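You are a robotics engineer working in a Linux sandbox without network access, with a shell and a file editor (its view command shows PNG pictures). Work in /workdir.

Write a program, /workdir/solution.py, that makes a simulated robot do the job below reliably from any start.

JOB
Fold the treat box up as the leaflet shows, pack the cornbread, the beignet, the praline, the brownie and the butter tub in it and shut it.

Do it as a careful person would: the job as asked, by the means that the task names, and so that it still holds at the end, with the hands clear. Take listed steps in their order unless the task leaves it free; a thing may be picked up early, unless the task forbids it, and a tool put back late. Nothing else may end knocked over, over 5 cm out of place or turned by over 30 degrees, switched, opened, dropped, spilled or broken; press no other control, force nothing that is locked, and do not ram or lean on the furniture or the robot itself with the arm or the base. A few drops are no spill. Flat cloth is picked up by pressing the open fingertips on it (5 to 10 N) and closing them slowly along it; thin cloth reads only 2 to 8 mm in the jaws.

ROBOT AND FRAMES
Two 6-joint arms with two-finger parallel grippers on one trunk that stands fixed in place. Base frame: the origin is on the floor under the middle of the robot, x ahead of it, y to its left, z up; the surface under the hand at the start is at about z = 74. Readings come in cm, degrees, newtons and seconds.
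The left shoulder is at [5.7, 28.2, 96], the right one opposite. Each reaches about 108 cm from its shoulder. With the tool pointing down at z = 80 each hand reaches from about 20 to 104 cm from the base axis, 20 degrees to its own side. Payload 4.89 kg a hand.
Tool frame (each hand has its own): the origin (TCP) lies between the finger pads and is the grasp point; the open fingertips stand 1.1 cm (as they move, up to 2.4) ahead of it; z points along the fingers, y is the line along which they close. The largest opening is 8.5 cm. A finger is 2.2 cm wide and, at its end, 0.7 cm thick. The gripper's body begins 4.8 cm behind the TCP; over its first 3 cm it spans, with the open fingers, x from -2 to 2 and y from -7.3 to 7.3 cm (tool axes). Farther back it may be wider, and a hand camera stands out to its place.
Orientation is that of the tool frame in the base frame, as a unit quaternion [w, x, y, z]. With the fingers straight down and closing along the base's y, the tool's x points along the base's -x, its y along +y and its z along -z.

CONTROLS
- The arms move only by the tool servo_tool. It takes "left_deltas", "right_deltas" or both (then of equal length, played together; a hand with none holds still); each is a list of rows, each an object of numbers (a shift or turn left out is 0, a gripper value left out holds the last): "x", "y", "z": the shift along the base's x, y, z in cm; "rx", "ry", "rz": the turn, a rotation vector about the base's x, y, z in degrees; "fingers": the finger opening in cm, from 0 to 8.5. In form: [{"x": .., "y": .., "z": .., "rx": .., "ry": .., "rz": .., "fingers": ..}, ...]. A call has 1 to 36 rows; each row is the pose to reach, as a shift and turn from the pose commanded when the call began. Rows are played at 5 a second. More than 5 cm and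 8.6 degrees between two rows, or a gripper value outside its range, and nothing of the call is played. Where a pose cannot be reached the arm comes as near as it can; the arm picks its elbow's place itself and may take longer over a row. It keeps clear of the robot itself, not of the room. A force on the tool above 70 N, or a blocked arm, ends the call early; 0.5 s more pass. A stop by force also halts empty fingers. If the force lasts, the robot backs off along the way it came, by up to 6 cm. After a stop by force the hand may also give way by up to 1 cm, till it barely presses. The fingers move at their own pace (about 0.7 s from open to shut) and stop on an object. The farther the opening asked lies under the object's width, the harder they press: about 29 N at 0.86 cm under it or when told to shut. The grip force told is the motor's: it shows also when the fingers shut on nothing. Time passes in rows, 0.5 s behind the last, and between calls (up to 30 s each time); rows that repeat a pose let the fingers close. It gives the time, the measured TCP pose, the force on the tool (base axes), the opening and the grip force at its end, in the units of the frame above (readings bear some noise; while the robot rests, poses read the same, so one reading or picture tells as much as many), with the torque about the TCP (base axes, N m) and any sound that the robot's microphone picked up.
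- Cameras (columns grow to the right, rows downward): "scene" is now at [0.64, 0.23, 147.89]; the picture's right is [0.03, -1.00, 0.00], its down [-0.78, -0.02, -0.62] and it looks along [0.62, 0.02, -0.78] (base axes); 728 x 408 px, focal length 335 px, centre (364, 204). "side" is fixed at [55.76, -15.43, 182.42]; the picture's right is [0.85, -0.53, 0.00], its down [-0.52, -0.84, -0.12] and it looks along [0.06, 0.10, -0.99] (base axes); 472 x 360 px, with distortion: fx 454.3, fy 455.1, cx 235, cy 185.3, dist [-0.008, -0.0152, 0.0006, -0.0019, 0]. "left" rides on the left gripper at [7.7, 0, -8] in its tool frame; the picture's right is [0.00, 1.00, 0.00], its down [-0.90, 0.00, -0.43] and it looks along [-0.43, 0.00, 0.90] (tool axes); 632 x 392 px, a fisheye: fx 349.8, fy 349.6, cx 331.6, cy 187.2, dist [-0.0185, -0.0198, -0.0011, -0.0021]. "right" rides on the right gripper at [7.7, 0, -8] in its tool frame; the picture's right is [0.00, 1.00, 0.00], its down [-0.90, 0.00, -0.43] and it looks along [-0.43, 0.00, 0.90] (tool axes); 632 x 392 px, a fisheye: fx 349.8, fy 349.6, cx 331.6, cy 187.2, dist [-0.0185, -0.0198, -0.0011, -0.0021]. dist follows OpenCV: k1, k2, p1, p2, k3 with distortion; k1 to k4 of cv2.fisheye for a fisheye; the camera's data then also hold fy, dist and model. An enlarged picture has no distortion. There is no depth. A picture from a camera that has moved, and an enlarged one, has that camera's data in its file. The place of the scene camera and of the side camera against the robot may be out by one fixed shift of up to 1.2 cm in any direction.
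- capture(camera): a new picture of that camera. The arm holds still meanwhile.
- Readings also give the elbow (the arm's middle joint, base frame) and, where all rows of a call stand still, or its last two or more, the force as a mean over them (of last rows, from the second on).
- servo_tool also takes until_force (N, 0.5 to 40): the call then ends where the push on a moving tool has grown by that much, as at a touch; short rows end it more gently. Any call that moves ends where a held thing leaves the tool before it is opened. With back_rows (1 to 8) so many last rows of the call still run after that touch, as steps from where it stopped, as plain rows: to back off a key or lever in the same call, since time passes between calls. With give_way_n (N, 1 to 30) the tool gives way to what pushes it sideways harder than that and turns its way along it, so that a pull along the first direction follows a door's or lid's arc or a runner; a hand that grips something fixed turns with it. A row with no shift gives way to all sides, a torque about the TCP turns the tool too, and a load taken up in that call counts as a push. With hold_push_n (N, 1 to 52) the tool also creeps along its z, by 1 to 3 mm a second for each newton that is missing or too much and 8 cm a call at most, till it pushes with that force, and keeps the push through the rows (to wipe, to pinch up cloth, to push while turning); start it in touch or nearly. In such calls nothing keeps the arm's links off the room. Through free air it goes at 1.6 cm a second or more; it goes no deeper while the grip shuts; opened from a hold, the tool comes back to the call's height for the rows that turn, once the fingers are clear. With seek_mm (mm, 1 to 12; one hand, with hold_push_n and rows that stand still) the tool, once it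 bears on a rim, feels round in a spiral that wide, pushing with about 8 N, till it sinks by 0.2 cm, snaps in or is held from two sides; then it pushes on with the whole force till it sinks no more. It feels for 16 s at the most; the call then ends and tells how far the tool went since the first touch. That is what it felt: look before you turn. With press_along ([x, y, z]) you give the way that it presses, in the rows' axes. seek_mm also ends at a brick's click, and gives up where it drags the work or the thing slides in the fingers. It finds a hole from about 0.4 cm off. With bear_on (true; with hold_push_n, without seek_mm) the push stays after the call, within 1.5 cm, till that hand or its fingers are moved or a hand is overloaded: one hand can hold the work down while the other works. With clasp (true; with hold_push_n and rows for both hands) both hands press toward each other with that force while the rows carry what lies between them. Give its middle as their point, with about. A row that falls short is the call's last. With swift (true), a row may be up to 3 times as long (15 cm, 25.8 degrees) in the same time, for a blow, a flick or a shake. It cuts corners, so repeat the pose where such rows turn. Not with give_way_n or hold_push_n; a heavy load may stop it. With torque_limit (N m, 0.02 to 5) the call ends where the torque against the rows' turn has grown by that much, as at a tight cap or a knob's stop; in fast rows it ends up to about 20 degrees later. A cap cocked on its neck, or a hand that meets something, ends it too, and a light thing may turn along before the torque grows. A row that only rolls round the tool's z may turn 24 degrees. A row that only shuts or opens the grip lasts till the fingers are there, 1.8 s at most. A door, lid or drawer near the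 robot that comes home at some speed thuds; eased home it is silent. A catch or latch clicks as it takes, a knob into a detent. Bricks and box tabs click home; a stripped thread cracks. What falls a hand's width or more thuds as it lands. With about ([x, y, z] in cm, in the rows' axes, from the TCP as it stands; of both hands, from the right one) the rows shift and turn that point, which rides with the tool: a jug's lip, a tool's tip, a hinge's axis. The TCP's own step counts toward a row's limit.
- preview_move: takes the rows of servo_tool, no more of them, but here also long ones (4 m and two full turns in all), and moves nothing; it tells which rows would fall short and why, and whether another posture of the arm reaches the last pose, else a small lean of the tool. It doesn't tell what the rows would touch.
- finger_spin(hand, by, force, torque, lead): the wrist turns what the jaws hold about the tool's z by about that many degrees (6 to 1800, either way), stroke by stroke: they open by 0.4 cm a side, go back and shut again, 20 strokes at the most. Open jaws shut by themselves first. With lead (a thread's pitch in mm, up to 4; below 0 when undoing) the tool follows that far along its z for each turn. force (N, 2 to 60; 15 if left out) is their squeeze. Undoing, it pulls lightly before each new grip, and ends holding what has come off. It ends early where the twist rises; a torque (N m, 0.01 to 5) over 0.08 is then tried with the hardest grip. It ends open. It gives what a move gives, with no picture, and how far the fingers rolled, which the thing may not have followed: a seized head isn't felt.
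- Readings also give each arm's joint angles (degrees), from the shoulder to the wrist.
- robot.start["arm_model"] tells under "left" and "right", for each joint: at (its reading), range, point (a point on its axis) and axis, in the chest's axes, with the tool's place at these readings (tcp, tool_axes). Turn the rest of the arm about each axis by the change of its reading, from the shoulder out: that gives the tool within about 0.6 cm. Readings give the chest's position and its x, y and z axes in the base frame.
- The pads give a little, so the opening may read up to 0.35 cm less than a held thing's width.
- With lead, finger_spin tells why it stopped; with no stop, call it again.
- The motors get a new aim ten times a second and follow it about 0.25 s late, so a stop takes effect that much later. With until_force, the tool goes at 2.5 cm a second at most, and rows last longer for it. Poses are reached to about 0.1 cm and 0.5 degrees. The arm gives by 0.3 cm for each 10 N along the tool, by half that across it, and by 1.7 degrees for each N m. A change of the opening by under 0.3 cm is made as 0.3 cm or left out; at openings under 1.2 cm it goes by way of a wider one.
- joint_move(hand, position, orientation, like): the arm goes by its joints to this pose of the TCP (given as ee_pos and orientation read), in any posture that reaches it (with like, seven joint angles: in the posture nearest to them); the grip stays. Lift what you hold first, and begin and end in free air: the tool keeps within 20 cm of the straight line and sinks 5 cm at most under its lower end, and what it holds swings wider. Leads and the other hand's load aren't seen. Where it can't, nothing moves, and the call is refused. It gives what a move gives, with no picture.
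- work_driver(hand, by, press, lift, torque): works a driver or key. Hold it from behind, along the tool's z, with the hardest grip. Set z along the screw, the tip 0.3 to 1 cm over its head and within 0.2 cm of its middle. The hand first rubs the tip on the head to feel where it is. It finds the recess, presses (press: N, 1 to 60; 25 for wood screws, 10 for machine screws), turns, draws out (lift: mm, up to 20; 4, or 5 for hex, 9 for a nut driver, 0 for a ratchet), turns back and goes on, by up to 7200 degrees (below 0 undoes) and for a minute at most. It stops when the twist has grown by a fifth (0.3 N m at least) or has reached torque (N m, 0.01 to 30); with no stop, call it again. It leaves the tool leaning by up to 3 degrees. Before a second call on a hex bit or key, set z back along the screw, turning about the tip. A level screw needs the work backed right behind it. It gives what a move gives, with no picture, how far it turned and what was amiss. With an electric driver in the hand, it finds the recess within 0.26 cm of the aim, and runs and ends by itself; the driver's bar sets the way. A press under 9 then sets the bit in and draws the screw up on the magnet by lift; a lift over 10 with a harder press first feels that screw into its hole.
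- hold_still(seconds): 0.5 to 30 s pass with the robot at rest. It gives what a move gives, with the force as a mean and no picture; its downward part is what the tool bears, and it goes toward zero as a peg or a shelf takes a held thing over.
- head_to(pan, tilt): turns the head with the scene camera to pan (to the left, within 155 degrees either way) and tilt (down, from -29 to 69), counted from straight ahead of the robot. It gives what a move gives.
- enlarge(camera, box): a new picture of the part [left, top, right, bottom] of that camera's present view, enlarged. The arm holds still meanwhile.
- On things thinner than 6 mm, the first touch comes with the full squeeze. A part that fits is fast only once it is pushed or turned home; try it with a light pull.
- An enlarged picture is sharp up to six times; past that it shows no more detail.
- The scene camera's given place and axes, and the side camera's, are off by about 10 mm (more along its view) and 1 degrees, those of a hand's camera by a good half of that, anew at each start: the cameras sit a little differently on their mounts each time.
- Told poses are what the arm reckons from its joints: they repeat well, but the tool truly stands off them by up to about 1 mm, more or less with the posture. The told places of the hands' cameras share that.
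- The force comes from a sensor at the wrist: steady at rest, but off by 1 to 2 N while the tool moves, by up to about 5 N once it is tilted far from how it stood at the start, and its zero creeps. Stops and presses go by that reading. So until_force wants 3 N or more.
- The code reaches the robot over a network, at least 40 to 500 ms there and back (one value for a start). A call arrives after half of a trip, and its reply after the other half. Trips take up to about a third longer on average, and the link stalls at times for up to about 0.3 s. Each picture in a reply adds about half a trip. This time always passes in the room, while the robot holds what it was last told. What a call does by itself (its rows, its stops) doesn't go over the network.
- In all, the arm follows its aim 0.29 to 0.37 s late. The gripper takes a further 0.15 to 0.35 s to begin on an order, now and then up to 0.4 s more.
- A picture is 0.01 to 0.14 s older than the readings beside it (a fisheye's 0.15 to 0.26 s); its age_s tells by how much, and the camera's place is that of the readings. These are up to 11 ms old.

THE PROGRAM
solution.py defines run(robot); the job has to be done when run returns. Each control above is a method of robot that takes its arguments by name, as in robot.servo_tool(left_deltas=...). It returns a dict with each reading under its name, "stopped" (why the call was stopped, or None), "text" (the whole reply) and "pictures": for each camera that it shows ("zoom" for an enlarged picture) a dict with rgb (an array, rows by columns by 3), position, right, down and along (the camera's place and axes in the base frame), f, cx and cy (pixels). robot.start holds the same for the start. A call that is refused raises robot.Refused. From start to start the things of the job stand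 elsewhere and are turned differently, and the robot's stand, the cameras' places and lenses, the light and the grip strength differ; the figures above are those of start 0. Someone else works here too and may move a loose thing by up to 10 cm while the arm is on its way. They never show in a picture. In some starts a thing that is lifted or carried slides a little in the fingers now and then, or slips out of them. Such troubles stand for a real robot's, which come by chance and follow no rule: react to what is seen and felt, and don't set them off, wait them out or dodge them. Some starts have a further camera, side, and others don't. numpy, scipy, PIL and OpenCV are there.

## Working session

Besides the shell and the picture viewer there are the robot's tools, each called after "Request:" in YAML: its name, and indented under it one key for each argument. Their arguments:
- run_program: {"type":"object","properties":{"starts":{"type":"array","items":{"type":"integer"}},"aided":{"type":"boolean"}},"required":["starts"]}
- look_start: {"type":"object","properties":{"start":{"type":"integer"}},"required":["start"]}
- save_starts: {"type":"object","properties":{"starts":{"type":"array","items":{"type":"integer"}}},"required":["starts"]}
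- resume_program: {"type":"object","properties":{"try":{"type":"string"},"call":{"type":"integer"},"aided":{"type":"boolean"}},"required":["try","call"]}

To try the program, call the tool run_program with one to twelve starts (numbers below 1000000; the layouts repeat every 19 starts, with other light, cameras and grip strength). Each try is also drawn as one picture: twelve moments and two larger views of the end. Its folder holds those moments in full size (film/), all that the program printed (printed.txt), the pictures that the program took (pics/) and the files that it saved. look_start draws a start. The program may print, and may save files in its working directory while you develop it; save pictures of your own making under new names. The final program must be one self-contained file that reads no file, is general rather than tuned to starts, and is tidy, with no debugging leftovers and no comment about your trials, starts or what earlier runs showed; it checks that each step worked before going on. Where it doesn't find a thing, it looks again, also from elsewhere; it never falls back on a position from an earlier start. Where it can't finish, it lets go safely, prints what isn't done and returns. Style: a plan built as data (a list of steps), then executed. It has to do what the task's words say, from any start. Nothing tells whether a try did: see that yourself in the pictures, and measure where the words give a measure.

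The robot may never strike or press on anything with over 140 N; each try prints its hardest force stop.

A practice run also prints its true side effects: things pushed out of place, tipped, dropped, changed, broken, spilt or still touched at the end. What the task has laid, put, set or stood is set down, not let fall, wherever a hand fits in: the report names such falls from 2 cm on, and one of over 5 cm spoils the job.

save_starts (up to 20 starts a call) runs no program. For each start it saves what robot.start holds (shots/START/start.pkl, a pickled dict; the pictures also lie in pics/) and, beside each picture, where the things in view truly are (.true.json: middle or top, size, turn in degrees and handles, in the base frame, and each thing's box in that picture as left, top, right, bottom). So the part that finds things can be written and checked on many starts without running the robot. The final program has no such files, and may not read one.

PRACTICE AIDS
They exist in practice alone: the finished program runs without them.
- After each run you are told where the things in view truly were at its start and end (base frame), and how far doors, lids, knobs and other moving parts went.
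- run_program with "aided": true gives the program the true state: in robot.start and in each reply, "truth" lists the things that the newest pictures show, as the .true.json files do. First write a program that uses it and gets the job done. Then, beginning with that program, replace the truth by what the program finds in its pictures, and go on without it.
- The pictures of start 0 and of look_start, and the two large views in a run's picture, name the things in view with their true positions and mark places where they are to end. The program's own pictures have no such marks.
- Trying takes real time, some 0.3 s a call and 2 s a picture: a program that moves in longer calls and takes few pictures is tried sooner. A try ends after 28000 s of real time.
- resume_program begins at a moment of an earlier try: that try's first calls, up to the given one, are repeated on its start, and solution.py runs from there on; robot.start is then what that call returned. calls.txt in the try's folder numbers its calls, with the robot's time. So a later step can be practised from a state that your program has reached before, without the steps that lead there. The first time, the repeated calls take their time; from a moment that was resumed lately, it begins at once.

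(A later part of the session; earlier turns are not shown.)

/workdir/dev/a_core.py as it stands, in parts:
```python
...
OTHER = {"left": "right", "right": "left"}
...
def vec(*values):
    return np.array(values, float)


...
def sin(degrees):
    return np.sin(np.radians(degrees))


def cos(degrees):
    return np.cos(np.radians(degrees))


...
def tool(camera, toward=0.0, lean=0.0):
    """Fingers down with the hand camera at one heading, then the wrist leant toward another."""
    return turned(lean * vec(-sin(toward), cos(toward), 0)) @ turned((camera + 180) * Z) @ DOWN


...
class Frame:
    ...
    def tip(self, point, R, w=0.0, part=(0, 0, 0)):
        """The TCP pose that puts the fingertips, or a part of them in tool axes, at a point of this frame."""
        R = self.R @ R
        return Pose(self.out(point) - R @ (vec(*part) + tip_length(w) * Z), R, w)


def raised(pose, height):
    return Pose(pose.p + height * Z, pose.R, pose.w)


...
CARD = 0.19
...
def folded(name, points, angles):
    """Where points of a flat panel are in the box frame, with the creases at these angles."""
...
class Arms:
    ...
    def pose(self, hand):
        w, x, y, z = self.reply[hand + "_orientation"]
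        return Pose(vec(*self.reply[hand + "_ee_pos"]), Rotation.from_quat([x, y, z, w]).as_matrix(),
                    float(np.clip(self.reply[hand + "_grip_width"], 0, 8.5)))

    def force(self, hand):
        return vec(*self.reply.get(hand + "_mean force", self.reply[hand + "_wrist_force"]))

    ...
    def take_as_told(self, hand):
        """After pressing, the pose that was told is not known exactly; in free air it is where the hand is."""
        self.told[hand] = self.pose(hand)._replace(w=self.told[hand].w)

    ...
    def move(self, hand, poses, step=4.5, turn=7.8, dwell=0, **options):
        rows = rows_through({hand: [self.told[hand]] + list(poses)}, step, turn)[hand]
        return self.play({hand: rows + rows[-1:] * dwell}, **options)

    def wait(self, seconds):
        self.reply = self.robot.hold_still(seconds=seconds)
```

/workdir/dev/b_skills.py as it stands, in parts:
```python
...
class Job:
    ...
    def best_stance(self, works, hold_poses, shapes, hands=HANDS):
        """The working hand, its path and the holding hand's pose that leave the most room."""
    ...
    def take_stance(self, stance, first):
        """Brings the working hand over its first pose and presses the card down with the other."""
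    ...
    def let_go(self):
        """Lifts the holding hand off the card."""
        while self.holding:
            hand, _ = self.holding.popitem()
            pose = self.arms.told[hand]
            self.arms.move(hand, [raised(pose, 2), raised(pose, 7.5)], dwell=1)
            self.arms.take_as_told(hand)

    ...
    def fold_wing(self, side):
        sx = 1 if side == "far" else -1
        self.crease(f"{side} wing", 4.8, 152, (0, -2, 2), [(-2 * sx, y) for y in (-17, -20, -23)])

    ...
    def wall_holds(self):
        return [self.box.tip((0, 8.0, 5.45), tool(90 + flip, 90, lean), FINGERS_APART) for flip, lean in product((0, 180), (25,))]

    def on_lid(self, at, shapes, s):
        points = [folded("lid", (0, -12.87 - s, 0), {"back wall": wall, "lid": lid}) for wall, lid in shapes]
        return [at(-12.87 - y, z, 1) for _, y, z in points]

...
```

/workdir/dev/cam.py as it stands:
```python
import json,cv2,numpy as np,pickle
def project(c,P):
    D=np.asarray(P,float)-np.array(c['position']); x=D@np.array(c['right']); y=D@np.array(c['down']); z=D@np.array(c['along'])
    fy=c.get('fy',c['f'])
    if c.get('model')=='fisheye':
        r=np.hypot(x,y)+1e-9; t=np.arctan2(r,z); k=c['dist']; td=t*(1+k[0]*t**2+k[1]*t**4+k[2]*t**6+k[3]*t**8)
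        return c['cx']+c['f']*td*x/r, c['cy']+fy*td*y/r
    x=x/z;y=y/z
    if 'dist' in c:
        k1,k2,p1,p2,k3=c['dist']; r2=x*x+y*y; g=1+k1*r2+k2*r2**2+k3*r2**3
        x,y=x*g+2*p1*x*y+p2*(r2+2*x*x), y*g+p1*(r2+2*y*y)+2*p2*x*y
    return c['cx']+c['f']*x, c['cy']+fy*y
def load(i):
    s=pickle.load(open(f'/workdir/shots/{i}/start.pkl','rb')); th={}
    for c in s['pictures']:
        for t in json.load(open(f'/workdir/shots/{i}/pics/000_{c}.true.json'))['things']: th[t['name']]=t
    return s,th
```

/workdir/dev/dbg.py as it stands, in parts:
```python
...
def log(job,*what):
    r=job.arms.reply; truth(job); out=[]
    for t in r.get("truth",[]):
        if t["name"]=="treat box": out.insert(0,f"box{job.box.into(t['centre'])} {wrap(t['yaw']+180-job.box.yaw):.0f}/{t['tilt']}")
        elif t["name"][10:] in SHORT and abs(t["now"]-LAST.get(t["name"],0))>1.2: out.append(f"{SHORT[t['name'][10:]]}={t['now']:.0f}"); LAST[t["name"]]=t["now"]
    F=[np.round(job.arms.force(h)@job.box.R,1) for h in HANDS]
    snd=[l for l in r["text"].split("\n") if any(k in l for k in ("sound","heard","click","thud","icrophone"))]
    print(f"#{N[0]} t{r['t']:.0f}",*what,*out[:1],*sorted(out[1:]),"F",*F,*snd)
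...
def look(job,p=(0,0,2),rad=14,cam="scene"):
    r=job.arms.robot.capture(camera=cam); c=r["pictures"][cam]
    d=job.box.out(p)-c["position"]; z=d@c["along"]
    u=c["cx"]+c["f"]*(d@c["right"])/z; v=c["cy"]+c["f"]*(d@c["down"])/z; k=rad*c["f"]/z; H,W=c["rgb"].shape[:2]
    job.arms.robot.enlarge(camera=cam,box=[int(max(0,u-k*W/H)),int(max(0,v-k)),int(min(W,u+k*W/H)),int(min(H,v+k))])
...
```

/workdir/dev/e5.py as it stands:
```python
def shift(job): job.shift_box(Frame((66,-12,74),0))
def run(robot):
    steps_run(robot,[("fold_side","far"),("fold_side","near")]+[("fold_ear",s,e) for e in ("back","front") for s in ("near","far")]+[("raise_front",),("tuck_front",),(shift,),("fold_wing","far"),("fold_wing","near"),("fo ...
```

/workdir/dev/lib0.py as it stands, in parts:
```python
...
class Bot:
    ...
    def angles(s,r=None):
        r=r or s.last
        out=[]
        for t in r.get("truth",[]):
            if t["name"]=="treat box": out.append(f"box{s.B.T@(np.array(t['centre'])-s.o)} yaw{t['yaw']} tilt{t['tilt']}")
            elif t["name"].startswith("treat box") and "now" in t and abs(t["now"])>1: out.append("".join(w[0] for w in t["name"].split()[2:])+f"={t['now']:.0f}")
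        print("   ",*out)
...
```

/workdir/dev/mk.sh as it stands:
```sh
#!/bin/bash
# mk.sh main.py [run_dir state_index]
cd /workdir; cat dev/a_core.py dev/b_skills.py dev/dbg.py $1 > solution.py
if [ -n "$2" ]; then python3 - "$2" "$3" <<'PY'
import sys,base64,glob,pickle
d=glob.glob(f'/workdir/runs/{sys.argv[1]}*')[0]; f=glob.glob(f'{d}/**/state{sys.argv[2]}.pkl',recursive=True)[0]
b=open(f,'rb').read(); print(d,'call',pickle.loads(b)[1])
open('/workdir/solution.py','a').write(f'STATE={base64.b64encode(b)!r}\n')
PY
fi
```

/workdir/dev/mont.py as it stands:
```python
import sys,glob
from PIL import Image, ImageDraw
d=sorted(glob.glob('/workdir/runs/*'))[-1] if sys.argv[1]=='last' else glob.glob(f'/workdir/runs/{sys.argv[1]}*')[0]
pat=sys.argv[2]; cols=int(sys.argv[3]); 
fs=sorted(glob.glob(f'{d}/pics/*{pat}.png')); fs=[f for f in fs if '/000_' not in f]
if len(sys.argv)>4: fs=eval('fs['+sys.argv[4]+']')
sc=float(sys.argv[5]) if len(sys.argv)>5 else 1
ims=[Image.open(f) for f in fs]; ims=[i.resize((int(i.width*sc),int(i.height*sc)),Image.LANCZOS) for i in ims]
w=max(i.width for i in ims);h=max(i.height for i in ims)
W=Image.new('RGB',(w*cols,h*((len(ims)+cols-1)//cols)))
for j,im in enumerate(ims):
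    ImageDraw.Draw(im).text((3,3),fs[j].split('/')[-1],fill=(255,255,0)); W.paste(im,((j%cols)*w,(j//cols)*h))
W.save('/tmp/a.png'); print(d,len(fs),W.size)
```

View /workdir/start0/pics/000_scene.png

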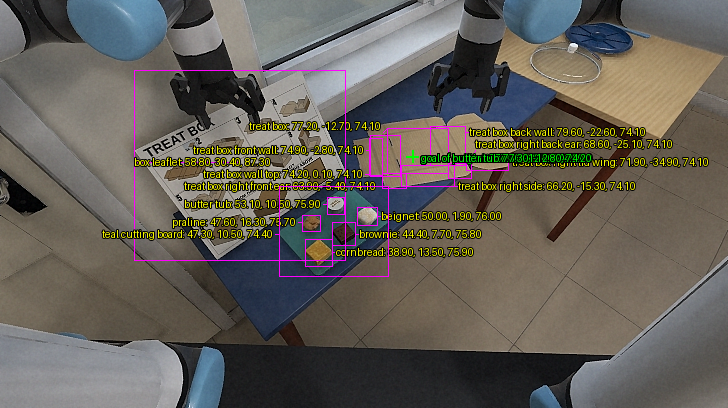

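```bash
cd /workdir; ls runs | tail -8; ls runs/038_start5; cat runs/038_start5/printed.txt | tail -30; ls pics; ls runs/00[1-3]*/pics | head -40
```

```text
031_start5
032_start5
033_start5
034_start5
035_start5
036_start5
037_start5
038_start5
calls.txt
film
film.png
pics
printed.txt
solution.py
state12.pkl
state13.pkl
== 12 raise_lid [] at call 194
  stance 2.0 right cam90 lean13@90 hold[0. 8.] cam90 lean25@90
#208 t480 lifted box[0.1 0.4 0.1] 0/0 fbe=90 flap=129 fs=91 fw=90 fwg=89 iw=92 lid=54 nbe=91 ns=91 nw=87 wt=88 F [-2.4 12.7 20.6] [-0.5 -8.9 10.6]
#209 t481 push box[0.1 0.3 0.1] 0/0 flap=102 lid=21 F [-2.4  8.  20.3] [ 1.  -0.5 -0.3]
#210 t483 push box[0.1 0.3 0.1] 0/0 F [-2.3  7.1 19.9] [ 0.3 -0.6 -0.2]
#211 t484 push box[0.1 0.2 0.1] 0/0 F [-2.2  7.4 20.2] [ 0.4 -0.4 -0.2]
#212 t486 push box[0.1 0.2 0.1] 0/0 F [-2.   6.8 19.9] [ 0.5 -0.5 -0.4]
#213 t487 push box[0.1 0.2 0.1] 0/0 F [-1.8  6.2 19.9] [ 0.6 -1.1 -0.3]
#215 t497 done box[0.2 0.2 0.1] 0/0 F [-1.6  4.7 19.6] [ 0.6 -0.4  0. ]
== 13 shut_lid [] at call 215
  stance 2.0 right cam-90 lean8@-90 hold[-0.  8.] cam90 lean25@90
#217 t507 up box[ 0.  -0.1  0.1] 0/0 F [-1.2  3.5 19. ] [ 0.4 -1.  -0.2]
#218 t509 (90, 45) box[ 0.  -0.1  0.1] 0/0 F [-1.6  3.5 19.1] [ 0.6 -0.9  0. ]
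#219 t510 (90, 55) box[ 0.  -0.1  0.1] 0/0 F [-1.6  3.6 19.6] [ 0.4 -0.5 -0.1]
#220 t511 (90, 65) box[ 0.  -0.1  0.1] 0/0 F [-1.1  3.5 19.6] [ 0.3 -0.5  0.4]
#221 t513 (90, 72) box[ 0.  -0.1  0.1] 0/0 F [-1.5  3.4 19.4] [ 0.5 -0.5 -0.1]
#222 t514 (90, 78) box[ 0.  -0.1  0.1] 0/0 F [-1.6  3.3 19.2] [ 0.5 -0.3 -0.3]
#223 t515 (90, 84) box[ 0.  -0.1  0.1] 0/0 F [-1.4  3.2 19.2] [0.2 0.  0.1]
#224 t516 (90, 90) box[ 0.  -0.1  0.1] 0/0 F [-1.5  3.3 19.4] [ 0.9 -0.5 -0.1]
#225 t523 held box[ 0.  -0.1  0.1] 0/0 F [-1.3  2.9 19.4] [ 0.7 -0.4 -0. ]
#228 t524 eased box[ 0.  -0.1  0.1] 0/0 nfe=91 F [-1.1  2.7 19. ] [ 0.9 -0.7 -0.8]
#229 t526 off box[ 0.  -0.1  0.1] 0/0 F [-1.   2.2 18.6] [ 0.6 -0.3 -0.6]
#231 t530 done box[-0.1 -0.2  0.1] 0/0 nfe=90 F [-1.   0.7  0. ] [ 0.4 -0.4 -0.5]
runs/002_start0/pics:
000_left.json
000_left.png
000_right.json
000_right.png
000_scene.json
000_scene.png
000_side.json
000_side.png
001_zoom.json
001_zoom.png
002_zoom.json
002_zoom.png
003_zoom.json
003_zoom.png
004_zoom.json
004_zoom.png
005_zoom.json
005_zoom.png
006_zoom.json
006_zoom.png
007_zoom.json
007_zoom.png
008_zoom.json
008_zoom.png
009_zoom.json
009_zoom.png
010_zoom.json
010_zoom.png

runs/003_start9/pics:
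000_left.json
000_left.png
000_right.json
000_right.png
000_scene.json
000_scene.png
000_side.json
000_side.png
001_zoom.json
```

```bash
cd /workdir; python3 dev/mont.py 002 zoom 4 : 0.4; ls /tmp/*.png; cat runs/002_start0/solution.py | head -40
```

```text
/workdir/runs/002_start0 10 (1164, 756)
/tmp/a.png
/tmp/b.png
/tmp/m0.png
/tmp/m1.png
import json
from PIL import Image
def run(robot):
    for t in robot.start.get("truth", []): print(json.dumps(t))
    r = robot.enlarge(camera="scene", box=[125, 60, 355, 270])
    print(r["text"]); print({k:(v if k!='rgb' else v.shape) for k,v in r["pictures"]["zoom"].items()})
    r = robot.enlarge(camera="scene", box=[345, 100, 525, 200])
    r = robot.enlarge(camera="left", box=[220, 0, 632, 392])
    r = robot.enlarge(camera="left", box=[220, 200, 420, 392])
    r = robot.enlarge(camera="left", box=[280, 60, 480, 240])
    r = robot.enlarge(camera="left", box=[380, 0, 600, 200])
    r = robot.enlarge(camera="left", box=[360, 150, 580, 330])
    r = robot.enlarge(camera="side", box=[220, 100, 430, 310])
    r = robot.enlarge(camera="side", box=[30, 0, 250, 135])
    r = robot.enlarge(camera="right", box=[150, 110, 510, 350])
```

View /tmp/a.png

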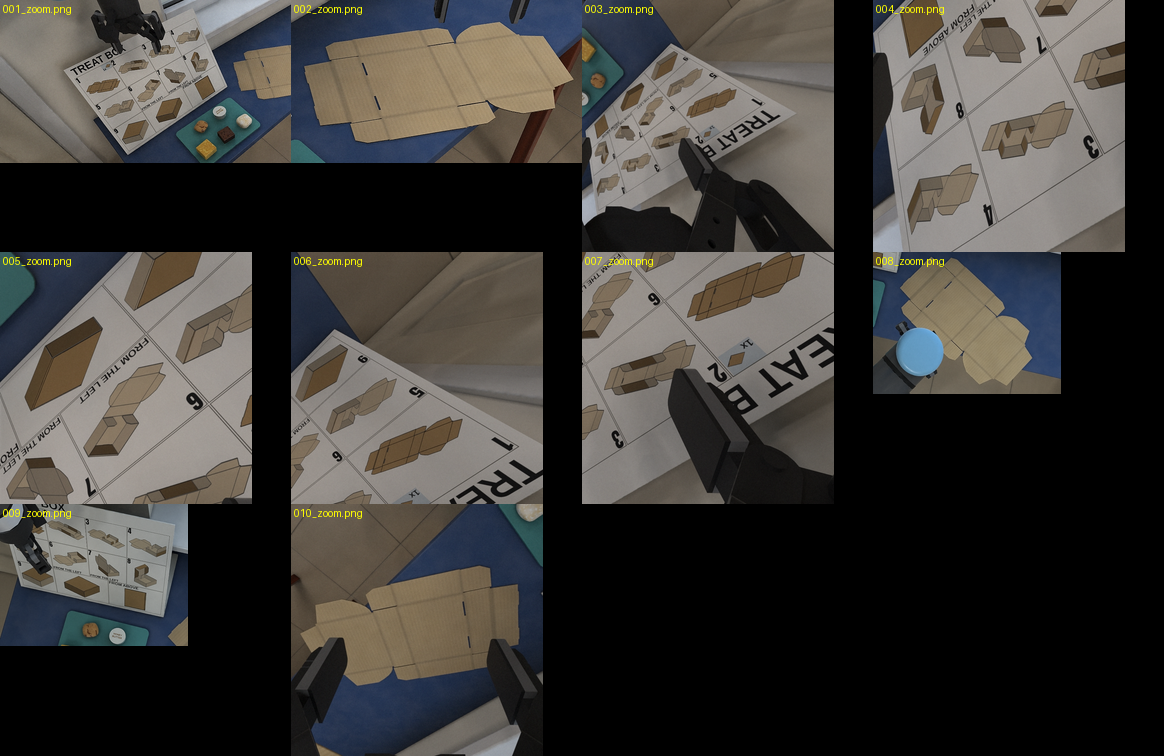

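```bash
cd /workdir; python3 - <<'EOF'
s=open('dev/b_skills.py').read()
i=s.index("    def on_lid(self, at, shapes, s):")
s=s[:i]+'''    def lift_lid(self):
        """Takes the lid by its upright flap and bends it up, so that it stays off the table."""
        shapes = [(0, 0, 98), (1, 8, 96), (3, 16, 94), (7, 23, 91), (14, 28, 88), (24, 30, 85)]

        def jaws(camera):
            def at(wall, lid, flap, w=0.0, along=1.8):
                point = folded("flap", (0, -27.07 - along, CARD / 2), {"back wall": wall, "lid": lid, "flap": flap})
                return self.box.tip(point, tool(camera, 90, wall + lid + flap - 90), w)
            return at

        works = [(at, [at(*shapes[0], 3.5, 9)] + [at(*shape) for shape in shapes[::2] + shapes[-1:]], 0)
                 for at in map(jaws, (0, 180))]
        stance = self.best_stance(works, self.wall_holds(), [{}])
        hand, at = stance.hand, stance.work
        self.take_stance(stance, at(*shapes[0], 3.5, 9))
        self.arms.move(hand, [at(*shapes[0], 3.5), at(*shapes[0])], step=2, dwell=5)
        log(self, "gripped", self.arms.pose(hand).w)
        for shape in shapes[1:]:
            self.arms.move(hand, [at(*shape)], step=1.5, dwell=1)
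            log(self, shape)
        self.arms.wait(3)
        self.arms.move(hand, [at(12, 17, 96), at(12, 17, 96, 3.5)], step=2, dwell=4)
        self.arms.move(hand, [at(12, 17, 96, 3.5, 9)], step=2)
        self.angles.update({"back wall": 12, "lid": 17})

    def lid_pushes(self):
        """Ways to set shut fingers behind the lid, as functions of its angles and of how far from its end they touch."""
        for camera, lean in product((-90, 0, 180), (30, 20)):
            def at(wall, lid, inside=3.0, off=0.0, camera=camera, lean=lean):
                corner = folded("lid", (0, -27.07, 0), {"back wall": wall, "lid": lid})
                slope = max(wall + lid, 90 - lean)
                point = corner + inside * vec(0, cos(slope), -sin(slope)) - off * vec(0, sin(slope), cos(slope))
                return self.box.tip(point, tool(camera, -90, lean), 0.0, tool(camera).T @ Y * (1.1, 0.7, 0))
            yield at, (30 - lean) / 30

    def raise_lid(self):
        """Pushes the lid on from behind till the back wall stands."""
        path = [(8, 12, 4.5, 1.5), (15, 17, 4.5), (28, 18, 4), (42, 19, 3.5), (58, 20, 3), (74, 21, 3), (92, 24, 3)]
        works = [(at, [raised(at(*path[0]), 10)] + [at(*p) for p in path[::2]], handicap) for at, handicap in self.lid_pushes()]
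        stance = self.best_stance(works, self.wall_holds(), [{}])
        hand, at = stance.hand, stance.work
        self.take_stance(stance, at(8, 12, -8, 4))
        self.arms.move(hand, [at(*path[0])], step=2)
        for p in path[1:]:
            self.arms.move(hand, [at(*p)], step=1.5, dwell=1)
            log(self, p)
        self.arms.wait(5)
        look(self, (0, -8, 8), 18)
        self.arms.move(hand, [at(65, 18), at(45, 12), at(35, 10, 3, 1), at(35, 10, -6, 2)], step=2)
        self.angles.update({"back wall": 52, "lid": 15})

    def shut_lid(self):
        """Pushes the lid over and down while the other hand holds the front wall."""
        shapes = [(35, 10), (55, 16), (75, 22), (90, 30), (90, 40), (90, 50), (90, 58), (90, 66), (90, 72), (90, 78), (90, 84), (90, 90)]
        works = [(at, [at(*shape, 4) for shape in shapes[::3] + shapes[-1:]], handicap) for at, handicap in self.lid_pushes()]
        stance = self.best_stance(works, self.wall_holds(), [{}])
        hand, at = stance.hand, stance.work
        self.take_stance(stance, at(35, 10, -6, 2))
        self.arms.move(hand, [at(35, 10, 4, 1)] + [at(*shape, 4) for shape in shapes[1:4]], step=2)
        log(self, "up")
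        for shape in shapes[4:]:
            self.arms.move(hand, [at(*shape, 4)], step=0.8, dwell=1)
            log(self, shape)
            if shape[1] in (50, 72): look(self, (0, 0, 6), 14)
            if self.arms.force(hand)[2] > 12: break
        self.arms.wait(6)
        log(self, "held"); look(self)
        self.arms.move(hand, [raised(self.arms.told[hand], 1.5)], step=0.5)
        log(self, "eased")
        self.arms.move(hand, [raised(self.arms.told[hand], 10)])
        log(self, "off")
        self.let_go()
        self.arms.wait(3)
'''
open('dev/b_skills.py','w').write(s)
e=open('dev/e5.py').read().replace('("raise_lid",)','("lift_lid",),("raise_lid",)')
open('dev/e5.py','w').write(e)
EOF
dev/mk.sh dev/e5.py; python3 dev/fake.py "[5]" | grep -v "^#" | tail -12; dev/mk.sh dev/e5.py 036 12
```

```text
  stance 2.0 right cam180 lean13@-180 hold[ -2. -17.] cam90 lean25@90
== 10 fold_wing ['near'] at call 107
  stance 2.0 right cam180 lean13@-0 hold[  2. -17.] cam-120 lean38@60
== 11 fold_flap [] at call 117
  stance 2.0 right cam-90 lean13@90 hold[  0. -15.] cam90 lean25@90
== 12 lift_lid [] at call 127
  stance 2.0 right cam180 lean8@90 hold[0. 8.] cam90 lean25@90
== 13 raise_lid [] at call 141
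  stance 2.0 right cam-90 lean30@-90 hold[0. 8.] cam90 lean25@90
== 14 shut_lid [] at call 153
  stance 2.0 right cam-90 lean30@-90 hold[0. 8.] cam90 lean25@90
cpu 11.3
/workdir/runs/036_start5 call 194
```

Request:
resume_program:
  try: "036_start5"
  call: 194
  aided: true

```text
start 5: the program ran to its end; ended at 530 s after 41 calls; force stops 0; side effects: none; picture: runs/039_start5/film.png
truly, at the start (base frame, cm): treat box middle [68.9, -23.1, 74.1], turned 178.0 degrees; cornbread middle [57.0, 21.4, 75.9], turned -86.0 degrees; treat box inside top [68.9, -23.2, 74.2], turned 178.0 degrees; beignet middle [57.0, 5.4, 76.0], turned -87.0 degrees; praline middle [65.2, 17.3, 75.7], turned -70.0 degrees; brownie middle [57.0, 13.4, 75.8], turned -96.0 degrees; butter tub middle [65.2, 9.3, 75.9], turned -90.0 degrees; treat box right side middle [57.6, -22.6, 74.1], turned to -0.0 degrees (shut 90.0, open 0.0); treat box right front ear middle [58.0, -12.5, 74.1], turned to -0.0 degrees (shut 90.0, open 0.0); treat box right back ear middle [57.2, -32.7, 74.1], turned to 0.0 degrees (shut 90.0, open 0.0); treat box front wall middle [69.3, -12.9, 74.1], turned to -0.0 degrees (shut 90.0, open 0.0); box leaflet middle [81.9, 20.5, 87.3], turned -90.0 degrees; treat box wall top middle [69.4, -10.0, 74.1], turned to -0.0 degrees (shut 90.0, open 0.0); treat box inner wall middle [69.5, -7.1, 74.1], turned to -0.0 degrees (shut 90.0, open 0.0); treat box back wall middle [68.5, -33.3, 74.1], turned to -0.0 degrees (shut 90.0, open 0.0); teal cutting board middle [61.0, 13.4, 74.4], turned -90.0 degrees
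truly, at the end (base frame, cm): treat box middle [66.7, -12.4, 74.1], turned -180.0 degrees; cornbread middle [57.0, 21.4, 75.9], turned -86.0 degrees; treat box inside top [66.7, -12.5, 74.2], turned -180.0 degrees; beignet middle [57.0, 5.4, 76.0], turned -87.0 degrees; praline middle [65.2, 17.3, 75.7], turned -70.0 degrees; brownie middle [57.0, 13.4, 75.8], turned -96.0 degrees; butter tub middle [65.2, 9.3, 75.9], turned -90.0 degrees; treat box wall top middle [66.7, -5.2, 79.5], turned to 87.6 degrees (shut 90.0, open 0.0); treat box front wall middle [66.7, -4.9, 76.8], turned to 89.5 degrees (shut 90.0, open 0.0); treat box inner wall middle [66.7, -5.4, 76.9], turned to 91.6 degrees (shut 90.0, open 0.0); treat box right front ear middle [61.0, -5.2, 76.8], turned to 89.6 degrees (shut 90.0, open 0.0); treat box right side middle [58.1, -12.5, 76.8], turned to 89.1 degrees (shut 90.0, open 0.0); treat box left side middle [75.3, -12.4, 76.8], turned to 91.2 degrees (shut 90.0, open 0.0); treat box lid flap middle [66.8, -30.8, 89.8], turned to 96.1 degrees (shut 90.0, open 0.0); treat box right back ear middle [61.0, -19.6, 76.8], turned to 90.9 degrees (shut 90.0, open 0.0); treat box left back ear middle [72.4, -19.6, 76.7], turned to 90.5 degrees (shut 90.0, open 0.0)
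truly, parts that move: treat box right side turns from 90 (shut) to 0 (open) degrees: -0 at the start, -0 to 91.2 on the way, 89.1 at the end; treat box right front ear turns from 90 (shut) to 0 (open) degrees: -0 at the start, -0 to 90.9 on the way, 89.6 at the end; treat box right back ear turns from 90 (shut) to 0 (open) degrees: 0 at the start, 0 to 91 on the way, 90.9 at the end; treat box front wall turns from 90 (shut) to 0 (open) degrees: -0 at the start, -0 to 90.5 on the way, 89.5 at the end; treat box wall top turns from 90 (shut) to 0 (open) degrees: -0 at the start, -0 to 87.6 on the way, 87.6 at the end; treat box inner wall turns from 90 (shut) to 0 (open) degrees: -0 at the start, -0 to 96.1 on the way, 91.6 at the end; treat box back wall turns from 90 (shut) to 0 (open) degrees: -0 at the start, -0.6 to 91.4 on the way, 91.3 at the end; treat box lid turns from 90 (shut) to 0 (open) degrees: 0.2 at the start, 0 to 36.2 on the way, 35.8 at the end
== 12 lift_lid [] at call 194
  stance 2.0 right cam180 lean8@90 hold[0. 8.] cam90 lean25@90
#200 t465 gripped 0.21 box[ 0.  -0.1  0.1] 0/0 fbe=90 flap=98 fs=91 fw=90 fwg=89 iw=92 ns=91 nw=87 wt=88 F [-4.9  1.3 18.7] [ 0.5  1.7 -0.5]
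#201 t467 (1, 8, 96) box[ 0.  -0.1  0.2] 0/1 bw=3 lid=3 F [-4.2  2.3 19.7] [ 2.2 -1.  -1. ]
#202 t468 (3, 16, 94) box[ 0.  -0.1  0.1] 0/0 bw=8 flap=97 lid=9 F [-4.2  1.6 20.1] [ 0.5 -2.4 -0.2]
#203 t469 (7, 23, 91) box[0.  0.  0.1] 0/0 bw=10 flap=93 lid=19 F [-3.5  1.7 19.8] [ 1.1 -3.1  0.4]
#204 t471 (14, 28, 88) box[0.  0.  0.2] 0/0 bw=13 flap=88 lid=28 F [-3.5  1.5 19.7] [ 0.4 -1.2 -0.7]
#205 t472 (24, 30, 85) box[0.1 0.  0.2] 0/1 bw=20 flap=85 lid=34 F [-3.7  2.3 19.4] [ 0.2 -0.6 -1.3]
#208 t480 done box[0.1 0.  0.1] 0/0 flap=96 lid=11 nbe=91 F [-2.9  0.7 19.1] [ 1.4  0.2 -0.9]
== 13 raise_lid [] at call 208
  stance 2.0 right cam-90 lean30@-90 hold[-0.  8.] cam90 lean25@90
#211 t488 (15, 17, 4.5) box[0.  0.  0.1] 0/0 bw=1 lid=35 F [-2.3  0.9 20.1] [ 0.6 -4.4  0.9]
#212 t490 (28, 18, 4) box[0.  0.  0.1] 0/0 bw=17 lid=31 F [-2.5  1.8 19.4] [-0.2 -0.9 -1. ]
#213 t492 (42, 19, 3.5) box[0.  0.  0.2] 0/1 bw=30 lid=35 F [-2.3  2.7 20.1] [-0.1 -1.5 -1.1]
#214 t494 (58, 20, 3) box[ 0.  -0.1  0.2] 0/1 bw=48 F [-2.3  1.7 19.8] [-0.2 -1.3 -0.9]
#215 t495 (74, 21, 3) box[ 0.  -0.1  0.1] 0/0 bw=64 F [-2.3  1.3 19.7] [ 0.  -1.5 -0.6]
#216 t497 (92, 24, 3) box[ 0.  -0.1  0.1] 0/0 bw=86 lid=32 F [-2.3  1.  19.7] [ 0.  -1.2  0. ]
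#220 t507 done box[ 0.  -0.1  0.1] 0/0 lid=15 F [-2.1  0.4 19.3] [-0.3 -0.2 -0.4]
== 14 shut_lid [] at call 220
  stance 2.0 right cam-90 lean30@-90 hold[-0.  8.] cam90 lean25@90
#222 t513 up box[0.  0.  0.1] 0/0 bw=90 lid=29 F [-1.9  1.  18.7] [ 0.2 -1.3 -0.5]
#223 t514 (90, 40) box[0.  0.  0.2] 0/1 lid=36 F [-1.9  3.  18.9] [-3.8 -7.1  7.6]
#224 t516 (90, 50) box[0.2 0.2 0.4] 1/2 nw=85 F [-1.2 12.2 21.6] [ -6.9 -27.4  36.4]
#227 t522 held box[0.3 0.4 0.2] 1/1 nfe=91 nw=79 F [-0.9 12.7 20.4] [ -4.  -25.5  32.8]
#230 t524 eased box[0.2 0.4 0.5] 1/3 F [-2.6 19.1 19.9] [  3.6 -12.6   7.4]
#231 t525 off box[ 0.1 -0.2  0.2] 0/1 nfe=90 ns=89 F [-0.5  1.2 18.9] [-0.1 -0.5 -1.1]
#233 t530 done box[ 0.1 -0.2  0.1] 0/0 F [-1.7  0.2  0. ] [-0.3 -0.6 -0.8]
```

```bash
cd /workdir; python3 dev/mont.py last zoom 2
```

```text
/workdir/runs/039_start5 4 (1456, 816)
```

View /tmp/a.png

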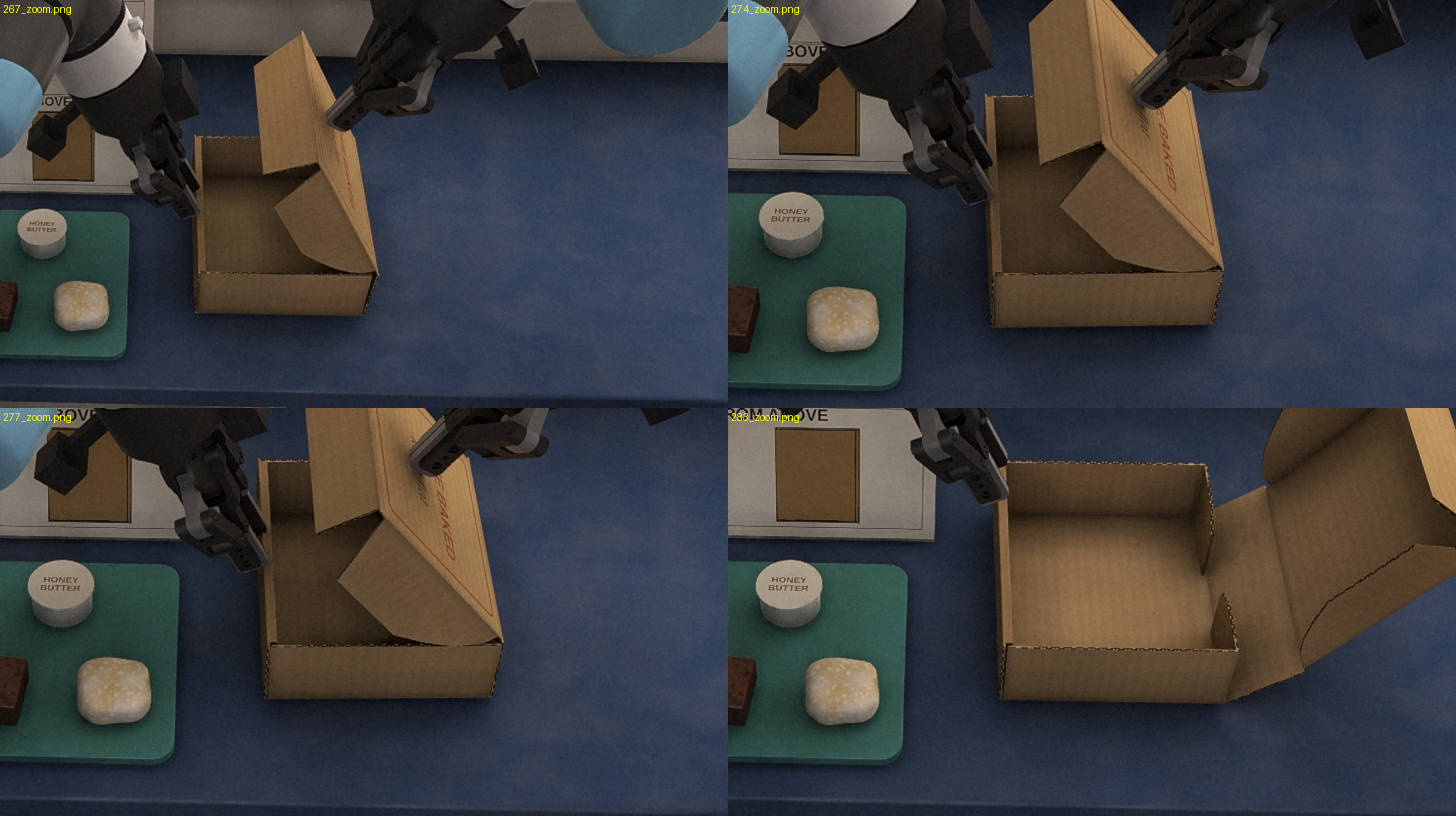

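```bash
cd /workdir; sed -i 's/wing", 4.8, 152/wing", 4.8, 170/' dev/b_skills.py; dev/mk.sh dev/e5.py 035 9
```

```text
/workdir/runs/035_start5 call 145
```

Request:
resume_program:
  try: "035_start5"
  call: 145
  aided: true

```text
start 5: the program ran to its end; ended at 533 s after 95 calls; force stops 0; side effects: none; picture: runs/040_start5/film.png
truly, at the start (base frame, cm): treat box middle [68.9, -23.1, 74.1], turned 178.0 degrees; cornbread middle [57.0, 21.4, 75.9], turned -86.0 degrees; treat box inside top [68.9, -23.2, 74.2], turned 178.0 degrees; beignet middle [57.0, 5.4, 76.0], turned -87.0 degrees; praline middle [65.2, 17.3, 75.7], turned -70.0 degrees; brownie middle [57.0, 13.4, 75.8], turned -96.0 degrees; butter tub middle [65.2, 9.3, 75.9], turned -90.0 degrees; treat box right side middle [57.6, -22.6, 74.1], turned to -0.0 degrees (shut 90.0, open 0.0); treat box right front ear middle [58.0, -12.5, 74.1], turned to -0.0 degrees (shut 90.0, open 0.0); treat box right back ear middle [57.2, -32.7, 74.1], turned to 0.0 degrees (shut 90.0, open 0.0); treat box front wall middle [69.3, -12.9, 74.1], turned to -0.0 degrees (shut 90.0, open 0.0); box leaflet middle [81.9, 20.5, 87.3], turned -90.0 degrees; treat box wall top middle [69.4, -10.0, 74.1], turned to -0.0 degrees (shut 90.0, open 0.0); treat box inner wall middle [69.5, -7.1, 74.1], turned to -0.0 degrees (shut 90.0, open 0.0); treat box back wall middle [68.5, -33.3, 74.1], turned to -0.0 degrees (shut 90.0, open 0.0); teal cutting board middle [61.0, 13.4, 74.4], turned -90.0 degrees
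truly, at the end (base frame, cm): treat box middle [66.6, -12.1, 74.1], turned -179.0 degrees; cornbread middle [57.0, 21.4, 75.9], turned -86.0 degrees; treat box inside top [66.6, -12.2, 74.2], turned -179.0 degrees; beignet middle [57.0, 5.4, 76.0], turned -87.0 degrees; praline middle [65.2, 17.3, 75.7], turned -70.0 degrees; brownie middle [57.0, 13.4, 75.8], turned -96.0 degrees; butter tub middle [65.2, 9.3, 75.9], turned -90.0 degrees; treat box wall top middle [66.5, -4.8, 79.5], turned to 95.3 degrees (shut 90.0, open 0.0); treat box front wall middle [66.5, -4.6, 76.8], turned to 89.5 degrees (shut 90.0, open 0.0); treat box lid flap middle [66.7, -22.7, 91.9], turned to 99.0 degrees (shut 90.0, open 0.0); treat box inner wall middle [66.5, -5.1, 76.8], turned to 83.9 degrees (shut 90.0, open 0.0); treat box right front ear middle [60.9, -4.9, 76.7], turned to 89.6 degrees (shut 90.0, open 0.0); treat box lid middle [66.7, -24.2, 85.0], turned to 38.5 degrees (shut 90.0, open 0.0); treat box left lid wing middle [74.6, -22.0, 85.6], turned to 100.3 degrees (shut 90.0, open 0.0); treat box right lid wing middle [58.8, -22.2, 85.6], turned to 98.8 degrees (shut 90.0, open 0.0); treat box right side middle [58.0, -12.2, 76.8], turned to 91.2 degrees (shut 90.0, open 0.0)
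truly, parts that move: treat box right side turns from 90 (shut) to 0 (open) degrees: -0 at the start, -0 to 91.3 on the way, 91.2 at the end; treat box right front ear turns from 90 (shut) to 0 (open) degrees: -0 at the start, -0 to 90 on the way, 89.6 at the end; treat box right back ear turns from 90 (shut) to 0 (open) degrees: 0 at the start, 0 to 90.7 on the way, 90.5 at the end; treat box front wall turns from 90 (shut) to 0 (open) degrees: -0 at the start, -0 to 90.4 on the way, 89.5 at the end; treat box wall top turns from 90 (shut) to 0 (open) degrees: -0 at the start, -0 to 96.8 on the way, 95.3 at the end; treat box inner wall turns from 90 (shut) to 0 (open) degrees: -0 at the start, -0 to 96.2 on the way, 83.9 at the end; treat box back wall turns from 90 (shut) to 0 (open) degrees: -0 at the start, -0.1 to 90.9 on the way, 90.8 at the end; treat box left side turns from 90 (shut) to 0 (open) degrees: 91.3 at the start, 91.2 to 91.3 on the way, 91.2 at the end
9 done box[0.  0.  0.1] 0/0 flap=102 F [-4.8  3.5 20.3] [ 1.3 -0.1 -0.4]
== 12 lift_lid [] at call 193
  stance 2.0 right cam180 lean8@90 hold[0. 8.] cam90 lean25@90
#199 t464 gripped 0.21 box[0.  0.  0.1] 0/0 flap=98 fw=90 iw=92 wt=88 F [-2.6  1.6 20.4] [ 0.9  2.5 -0.2]
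#200 t465 (1, 8, 96) box[0.  0.  0.2] 0/1 lid=3 F [-2.2  1.9 20.5] [ 1.6  0.3 -0.9]
#201 t466 (3, 16, 94) box[0.1 0.  0.1] 0/0 lid=8 F [-2.5  1.6 20.7] [ 1.9 -2.5 -0.3]
#202 t468 (7, 23, 91) box[0.1 0.  0.1] 0/0 flap=93 lid=17 F [-2.1  1.7 20.3] [ 1.8 -3.3 -0.1]
#203 t469 (14, 28, 88) box[0.1 0.  0.2] 0/1 flap=88 lid=28 F [-2.1  1.9 20.4] [-0.6 -0.7 -1. ]
#204 t470 (24, 30, 85) box[0.1 0.  0.2] 0/1 flap=84 lid=34 F [-2.2  3.1 20.2] [ 1.9 -0.7 -1.1]
#207 t478 done box[0.1 0.  0.1] 0/0 flap=96 lid=11 F [-1.6  1.6 19.7] [ 1.5  0.2 -1. ]
== 13 raise_lid [] at call 207
  stance 2.0 right cam-90 lean30@-90 hold[-0.  8.] cam90 lean25@90
#210 t487 (15, 17, 4.5) box[0.  0.  0.1] 0/0 lid=34 F [-1.8  1.4 19.5] [-0.5 -4.1  0.7]
#211 t488 (28, 18, 4) box[0.  0.  0.2] 0/0 lid=31 F [-3.1  2.  21.4] [-0.3 -1.1 -1.1]
#212 t490 (42, 19, 3.5) box[0.  0.  0.2] 0/1 lid=34 F [-2.8  3.6 21. ] [ 0.2 -1.5 -1.4]
#213 t492 (58, 20, 3) box[0.  0.  0.2] 0/1 F [-2.7  2.7 21.1] [-0.1 -1.6 -0.6]
#214 t493 (74, 21, 3) box[0.  0.  0.2] 0/1 F [-2.6  1.9 20.8] [-0.2 -1.7 -0.3]
#215 t495 (92, 24, 3) box[0.  0.  0.1] 0/0 lid=31 F [-2.2  1.5 20.9] [ 0.3 -1.  -0.6]
#219 t505 done box[0.  0.  0.1] 0/0 lid=15 F [-1.9  1.  20.1] [-0.3 -0.4 -1.1]
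== 14 shut_lid [] at call 219
  stance 2.0 right cam-90 lean30@-90 hold[-0.  8.] cam90 lean25@90
#221 t510 up box[0.  0.  0.1] 0/0 bw=90 lid=29 F [-2.   1.3 20.2] [-0.1 -1.7 -0.3]
#222 t512 (90, 40) box[0.  0.  0.1] 0/0 lid=39 F [-1.8  1.5 20.3] [ 0.7 -1.3  0.1]
#223 t513 (90, 50) box[0.  0.  0.1] 0/0 lid=50 F [-1.8  1.3 20. ] [-0.3 -1.6  0.3]
#226 t514 (90, 58) box[0.  0.  0.1] 0/0 lid=58 F [-1.7  0.9 20. ] [-0.4 -0.6  0.3]
#227 t516 (90, 66) box[0.  0.  0.1] 0/0 lid=67 F [-2.   1.2 19.8] [-0.4 -1.6  0.4]
#228 t517 (90, 72) box[0.  0.  0.1] 0/0 flap=98 lid=71 F [-1.2  2.  19.8] [-5.2 -6.5 11.8]
#231 t518 (90, 78) box[0.1 0.  0.1] 0/0 iw=84 nfe=90 wt=97 F [-0.9  3.5 18.6] [-11.  -13.1  34. ]
#232 t525 held box[0.1 0.1 0.1] 1/0 F [-0.6  4.2 18.4] [ -9.4 -11.8  33.9]
#235 t526 eased box[0.1 0.1 0.1] 1/0 F [-0.6  3.1 19.5] [ 0.2 -4.3  2.9]
#236 t528 off box[0.1 0.1 0.1] 1/0 lid=38 F [-0.6  3.4 19.5] [ 0.  -0.2 -0.2]
#238 t533 done box[0.1 0.  0.1] 1/0 wt=95 F [-1.2  0.6  0.2] [-0.2 -0.3 -0.3]
```

```bash
cd /workdir; python3 dev/mont.py last zoom 3 : 0.66
```

```text
/workdir/runs/040_start5 5 (1440, 538)
```

View /tmp/a.png

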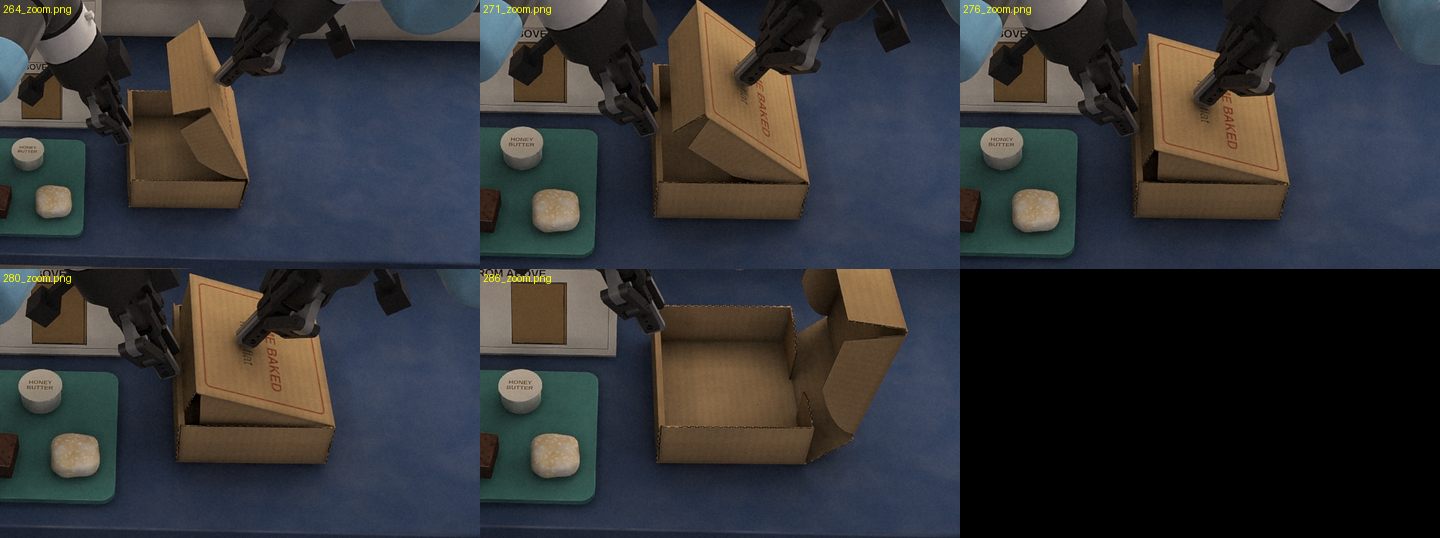

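```bash
cd /workdir; python3 - <<'EOF'
s=open('dev/b_skills.py').read()
i=s.index("    def shut_lid(self):")
s=s[:i]+'''    def shut_lid(self):
        """Pushes the lid over and down while the other hand holds the front wall and then guides the flap in."""
        shapes = [(35, 10), (55, 16), (75, 22), (90, 30), (90, 40), (90, 50), (90, 58), (90, 66), (90, 72), (90, 77), (90, 84), (90, 90)]
        works = [(at, [at(*shape, 4) for shape in shapes[::3] + shapes[-1:]], handicap) for at, handicap in self.lid_pushes()]
        stance = self.best_stance(works, self.wall_holds(), [{}])
        hand, at = stance.hand, stance.work
        helper = OTHER[hand]
        self.take_stance(stance, at(35, 10, -6, 2))
        self.arms.move(hand, [at(35, 10, 4, 1)] + [at(*shape, 4) for shape in shapes[1:7]], step=2)
        log(self, "up")

        def guide(y, z):
            return self.box.tip((0, y, z), tool(90, 90, 40), 0.0, (-1.1, 0, 0))

        self.holding.clear()
        self.arms.move(helper, [raised(self.arms.told[helper], 1.5), guide(10, 8)], step=1.5, dwell=2)
        self.arms.take_as_told(helper)
        log(self, "unheld")
        self.arms.move(hand, [at(90, 66, 4)], step=0.8)
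        self.arms.move(helper, [guide(6.0, 7.6)], step=1, dwell=1)
        log(self, "guided")
        for shape in shapes[8:]:
            self.arms.move(hand, [at(*shape, 4)], step=0.8, dwell=1)
            log(self, shape)
            if shape[1] == 77:
                look(self, (0, 0, 6), 14)
                self.arms.move(helper, [guide(10, 9), guide(12, 16)])
            if self.arms.force(hand)[2] > 12: break
        self.arms.move(hand, [raised(self.arms.told[hand], -1)], step=0.2, until_force=8)
        log(self, "pressed")
        self.arms.wait(6)
        log(self, "held"); look(self)
        self.arms.move(hand, [raised(self.arms.told[hand], 1.5)], step=0.5)
        log(self, "eased")
        self.arms.move(hand, [raised(self.arms.told[hand], 10)])
        log(self, "off")
        self.arms.wait(3)
'''
open('dev/b_skills.py','w').write(s)
EOF
dev/mk.sh dev/e5.py 040 14
```

```text
/workdir/runs/040_start5 call 219
```

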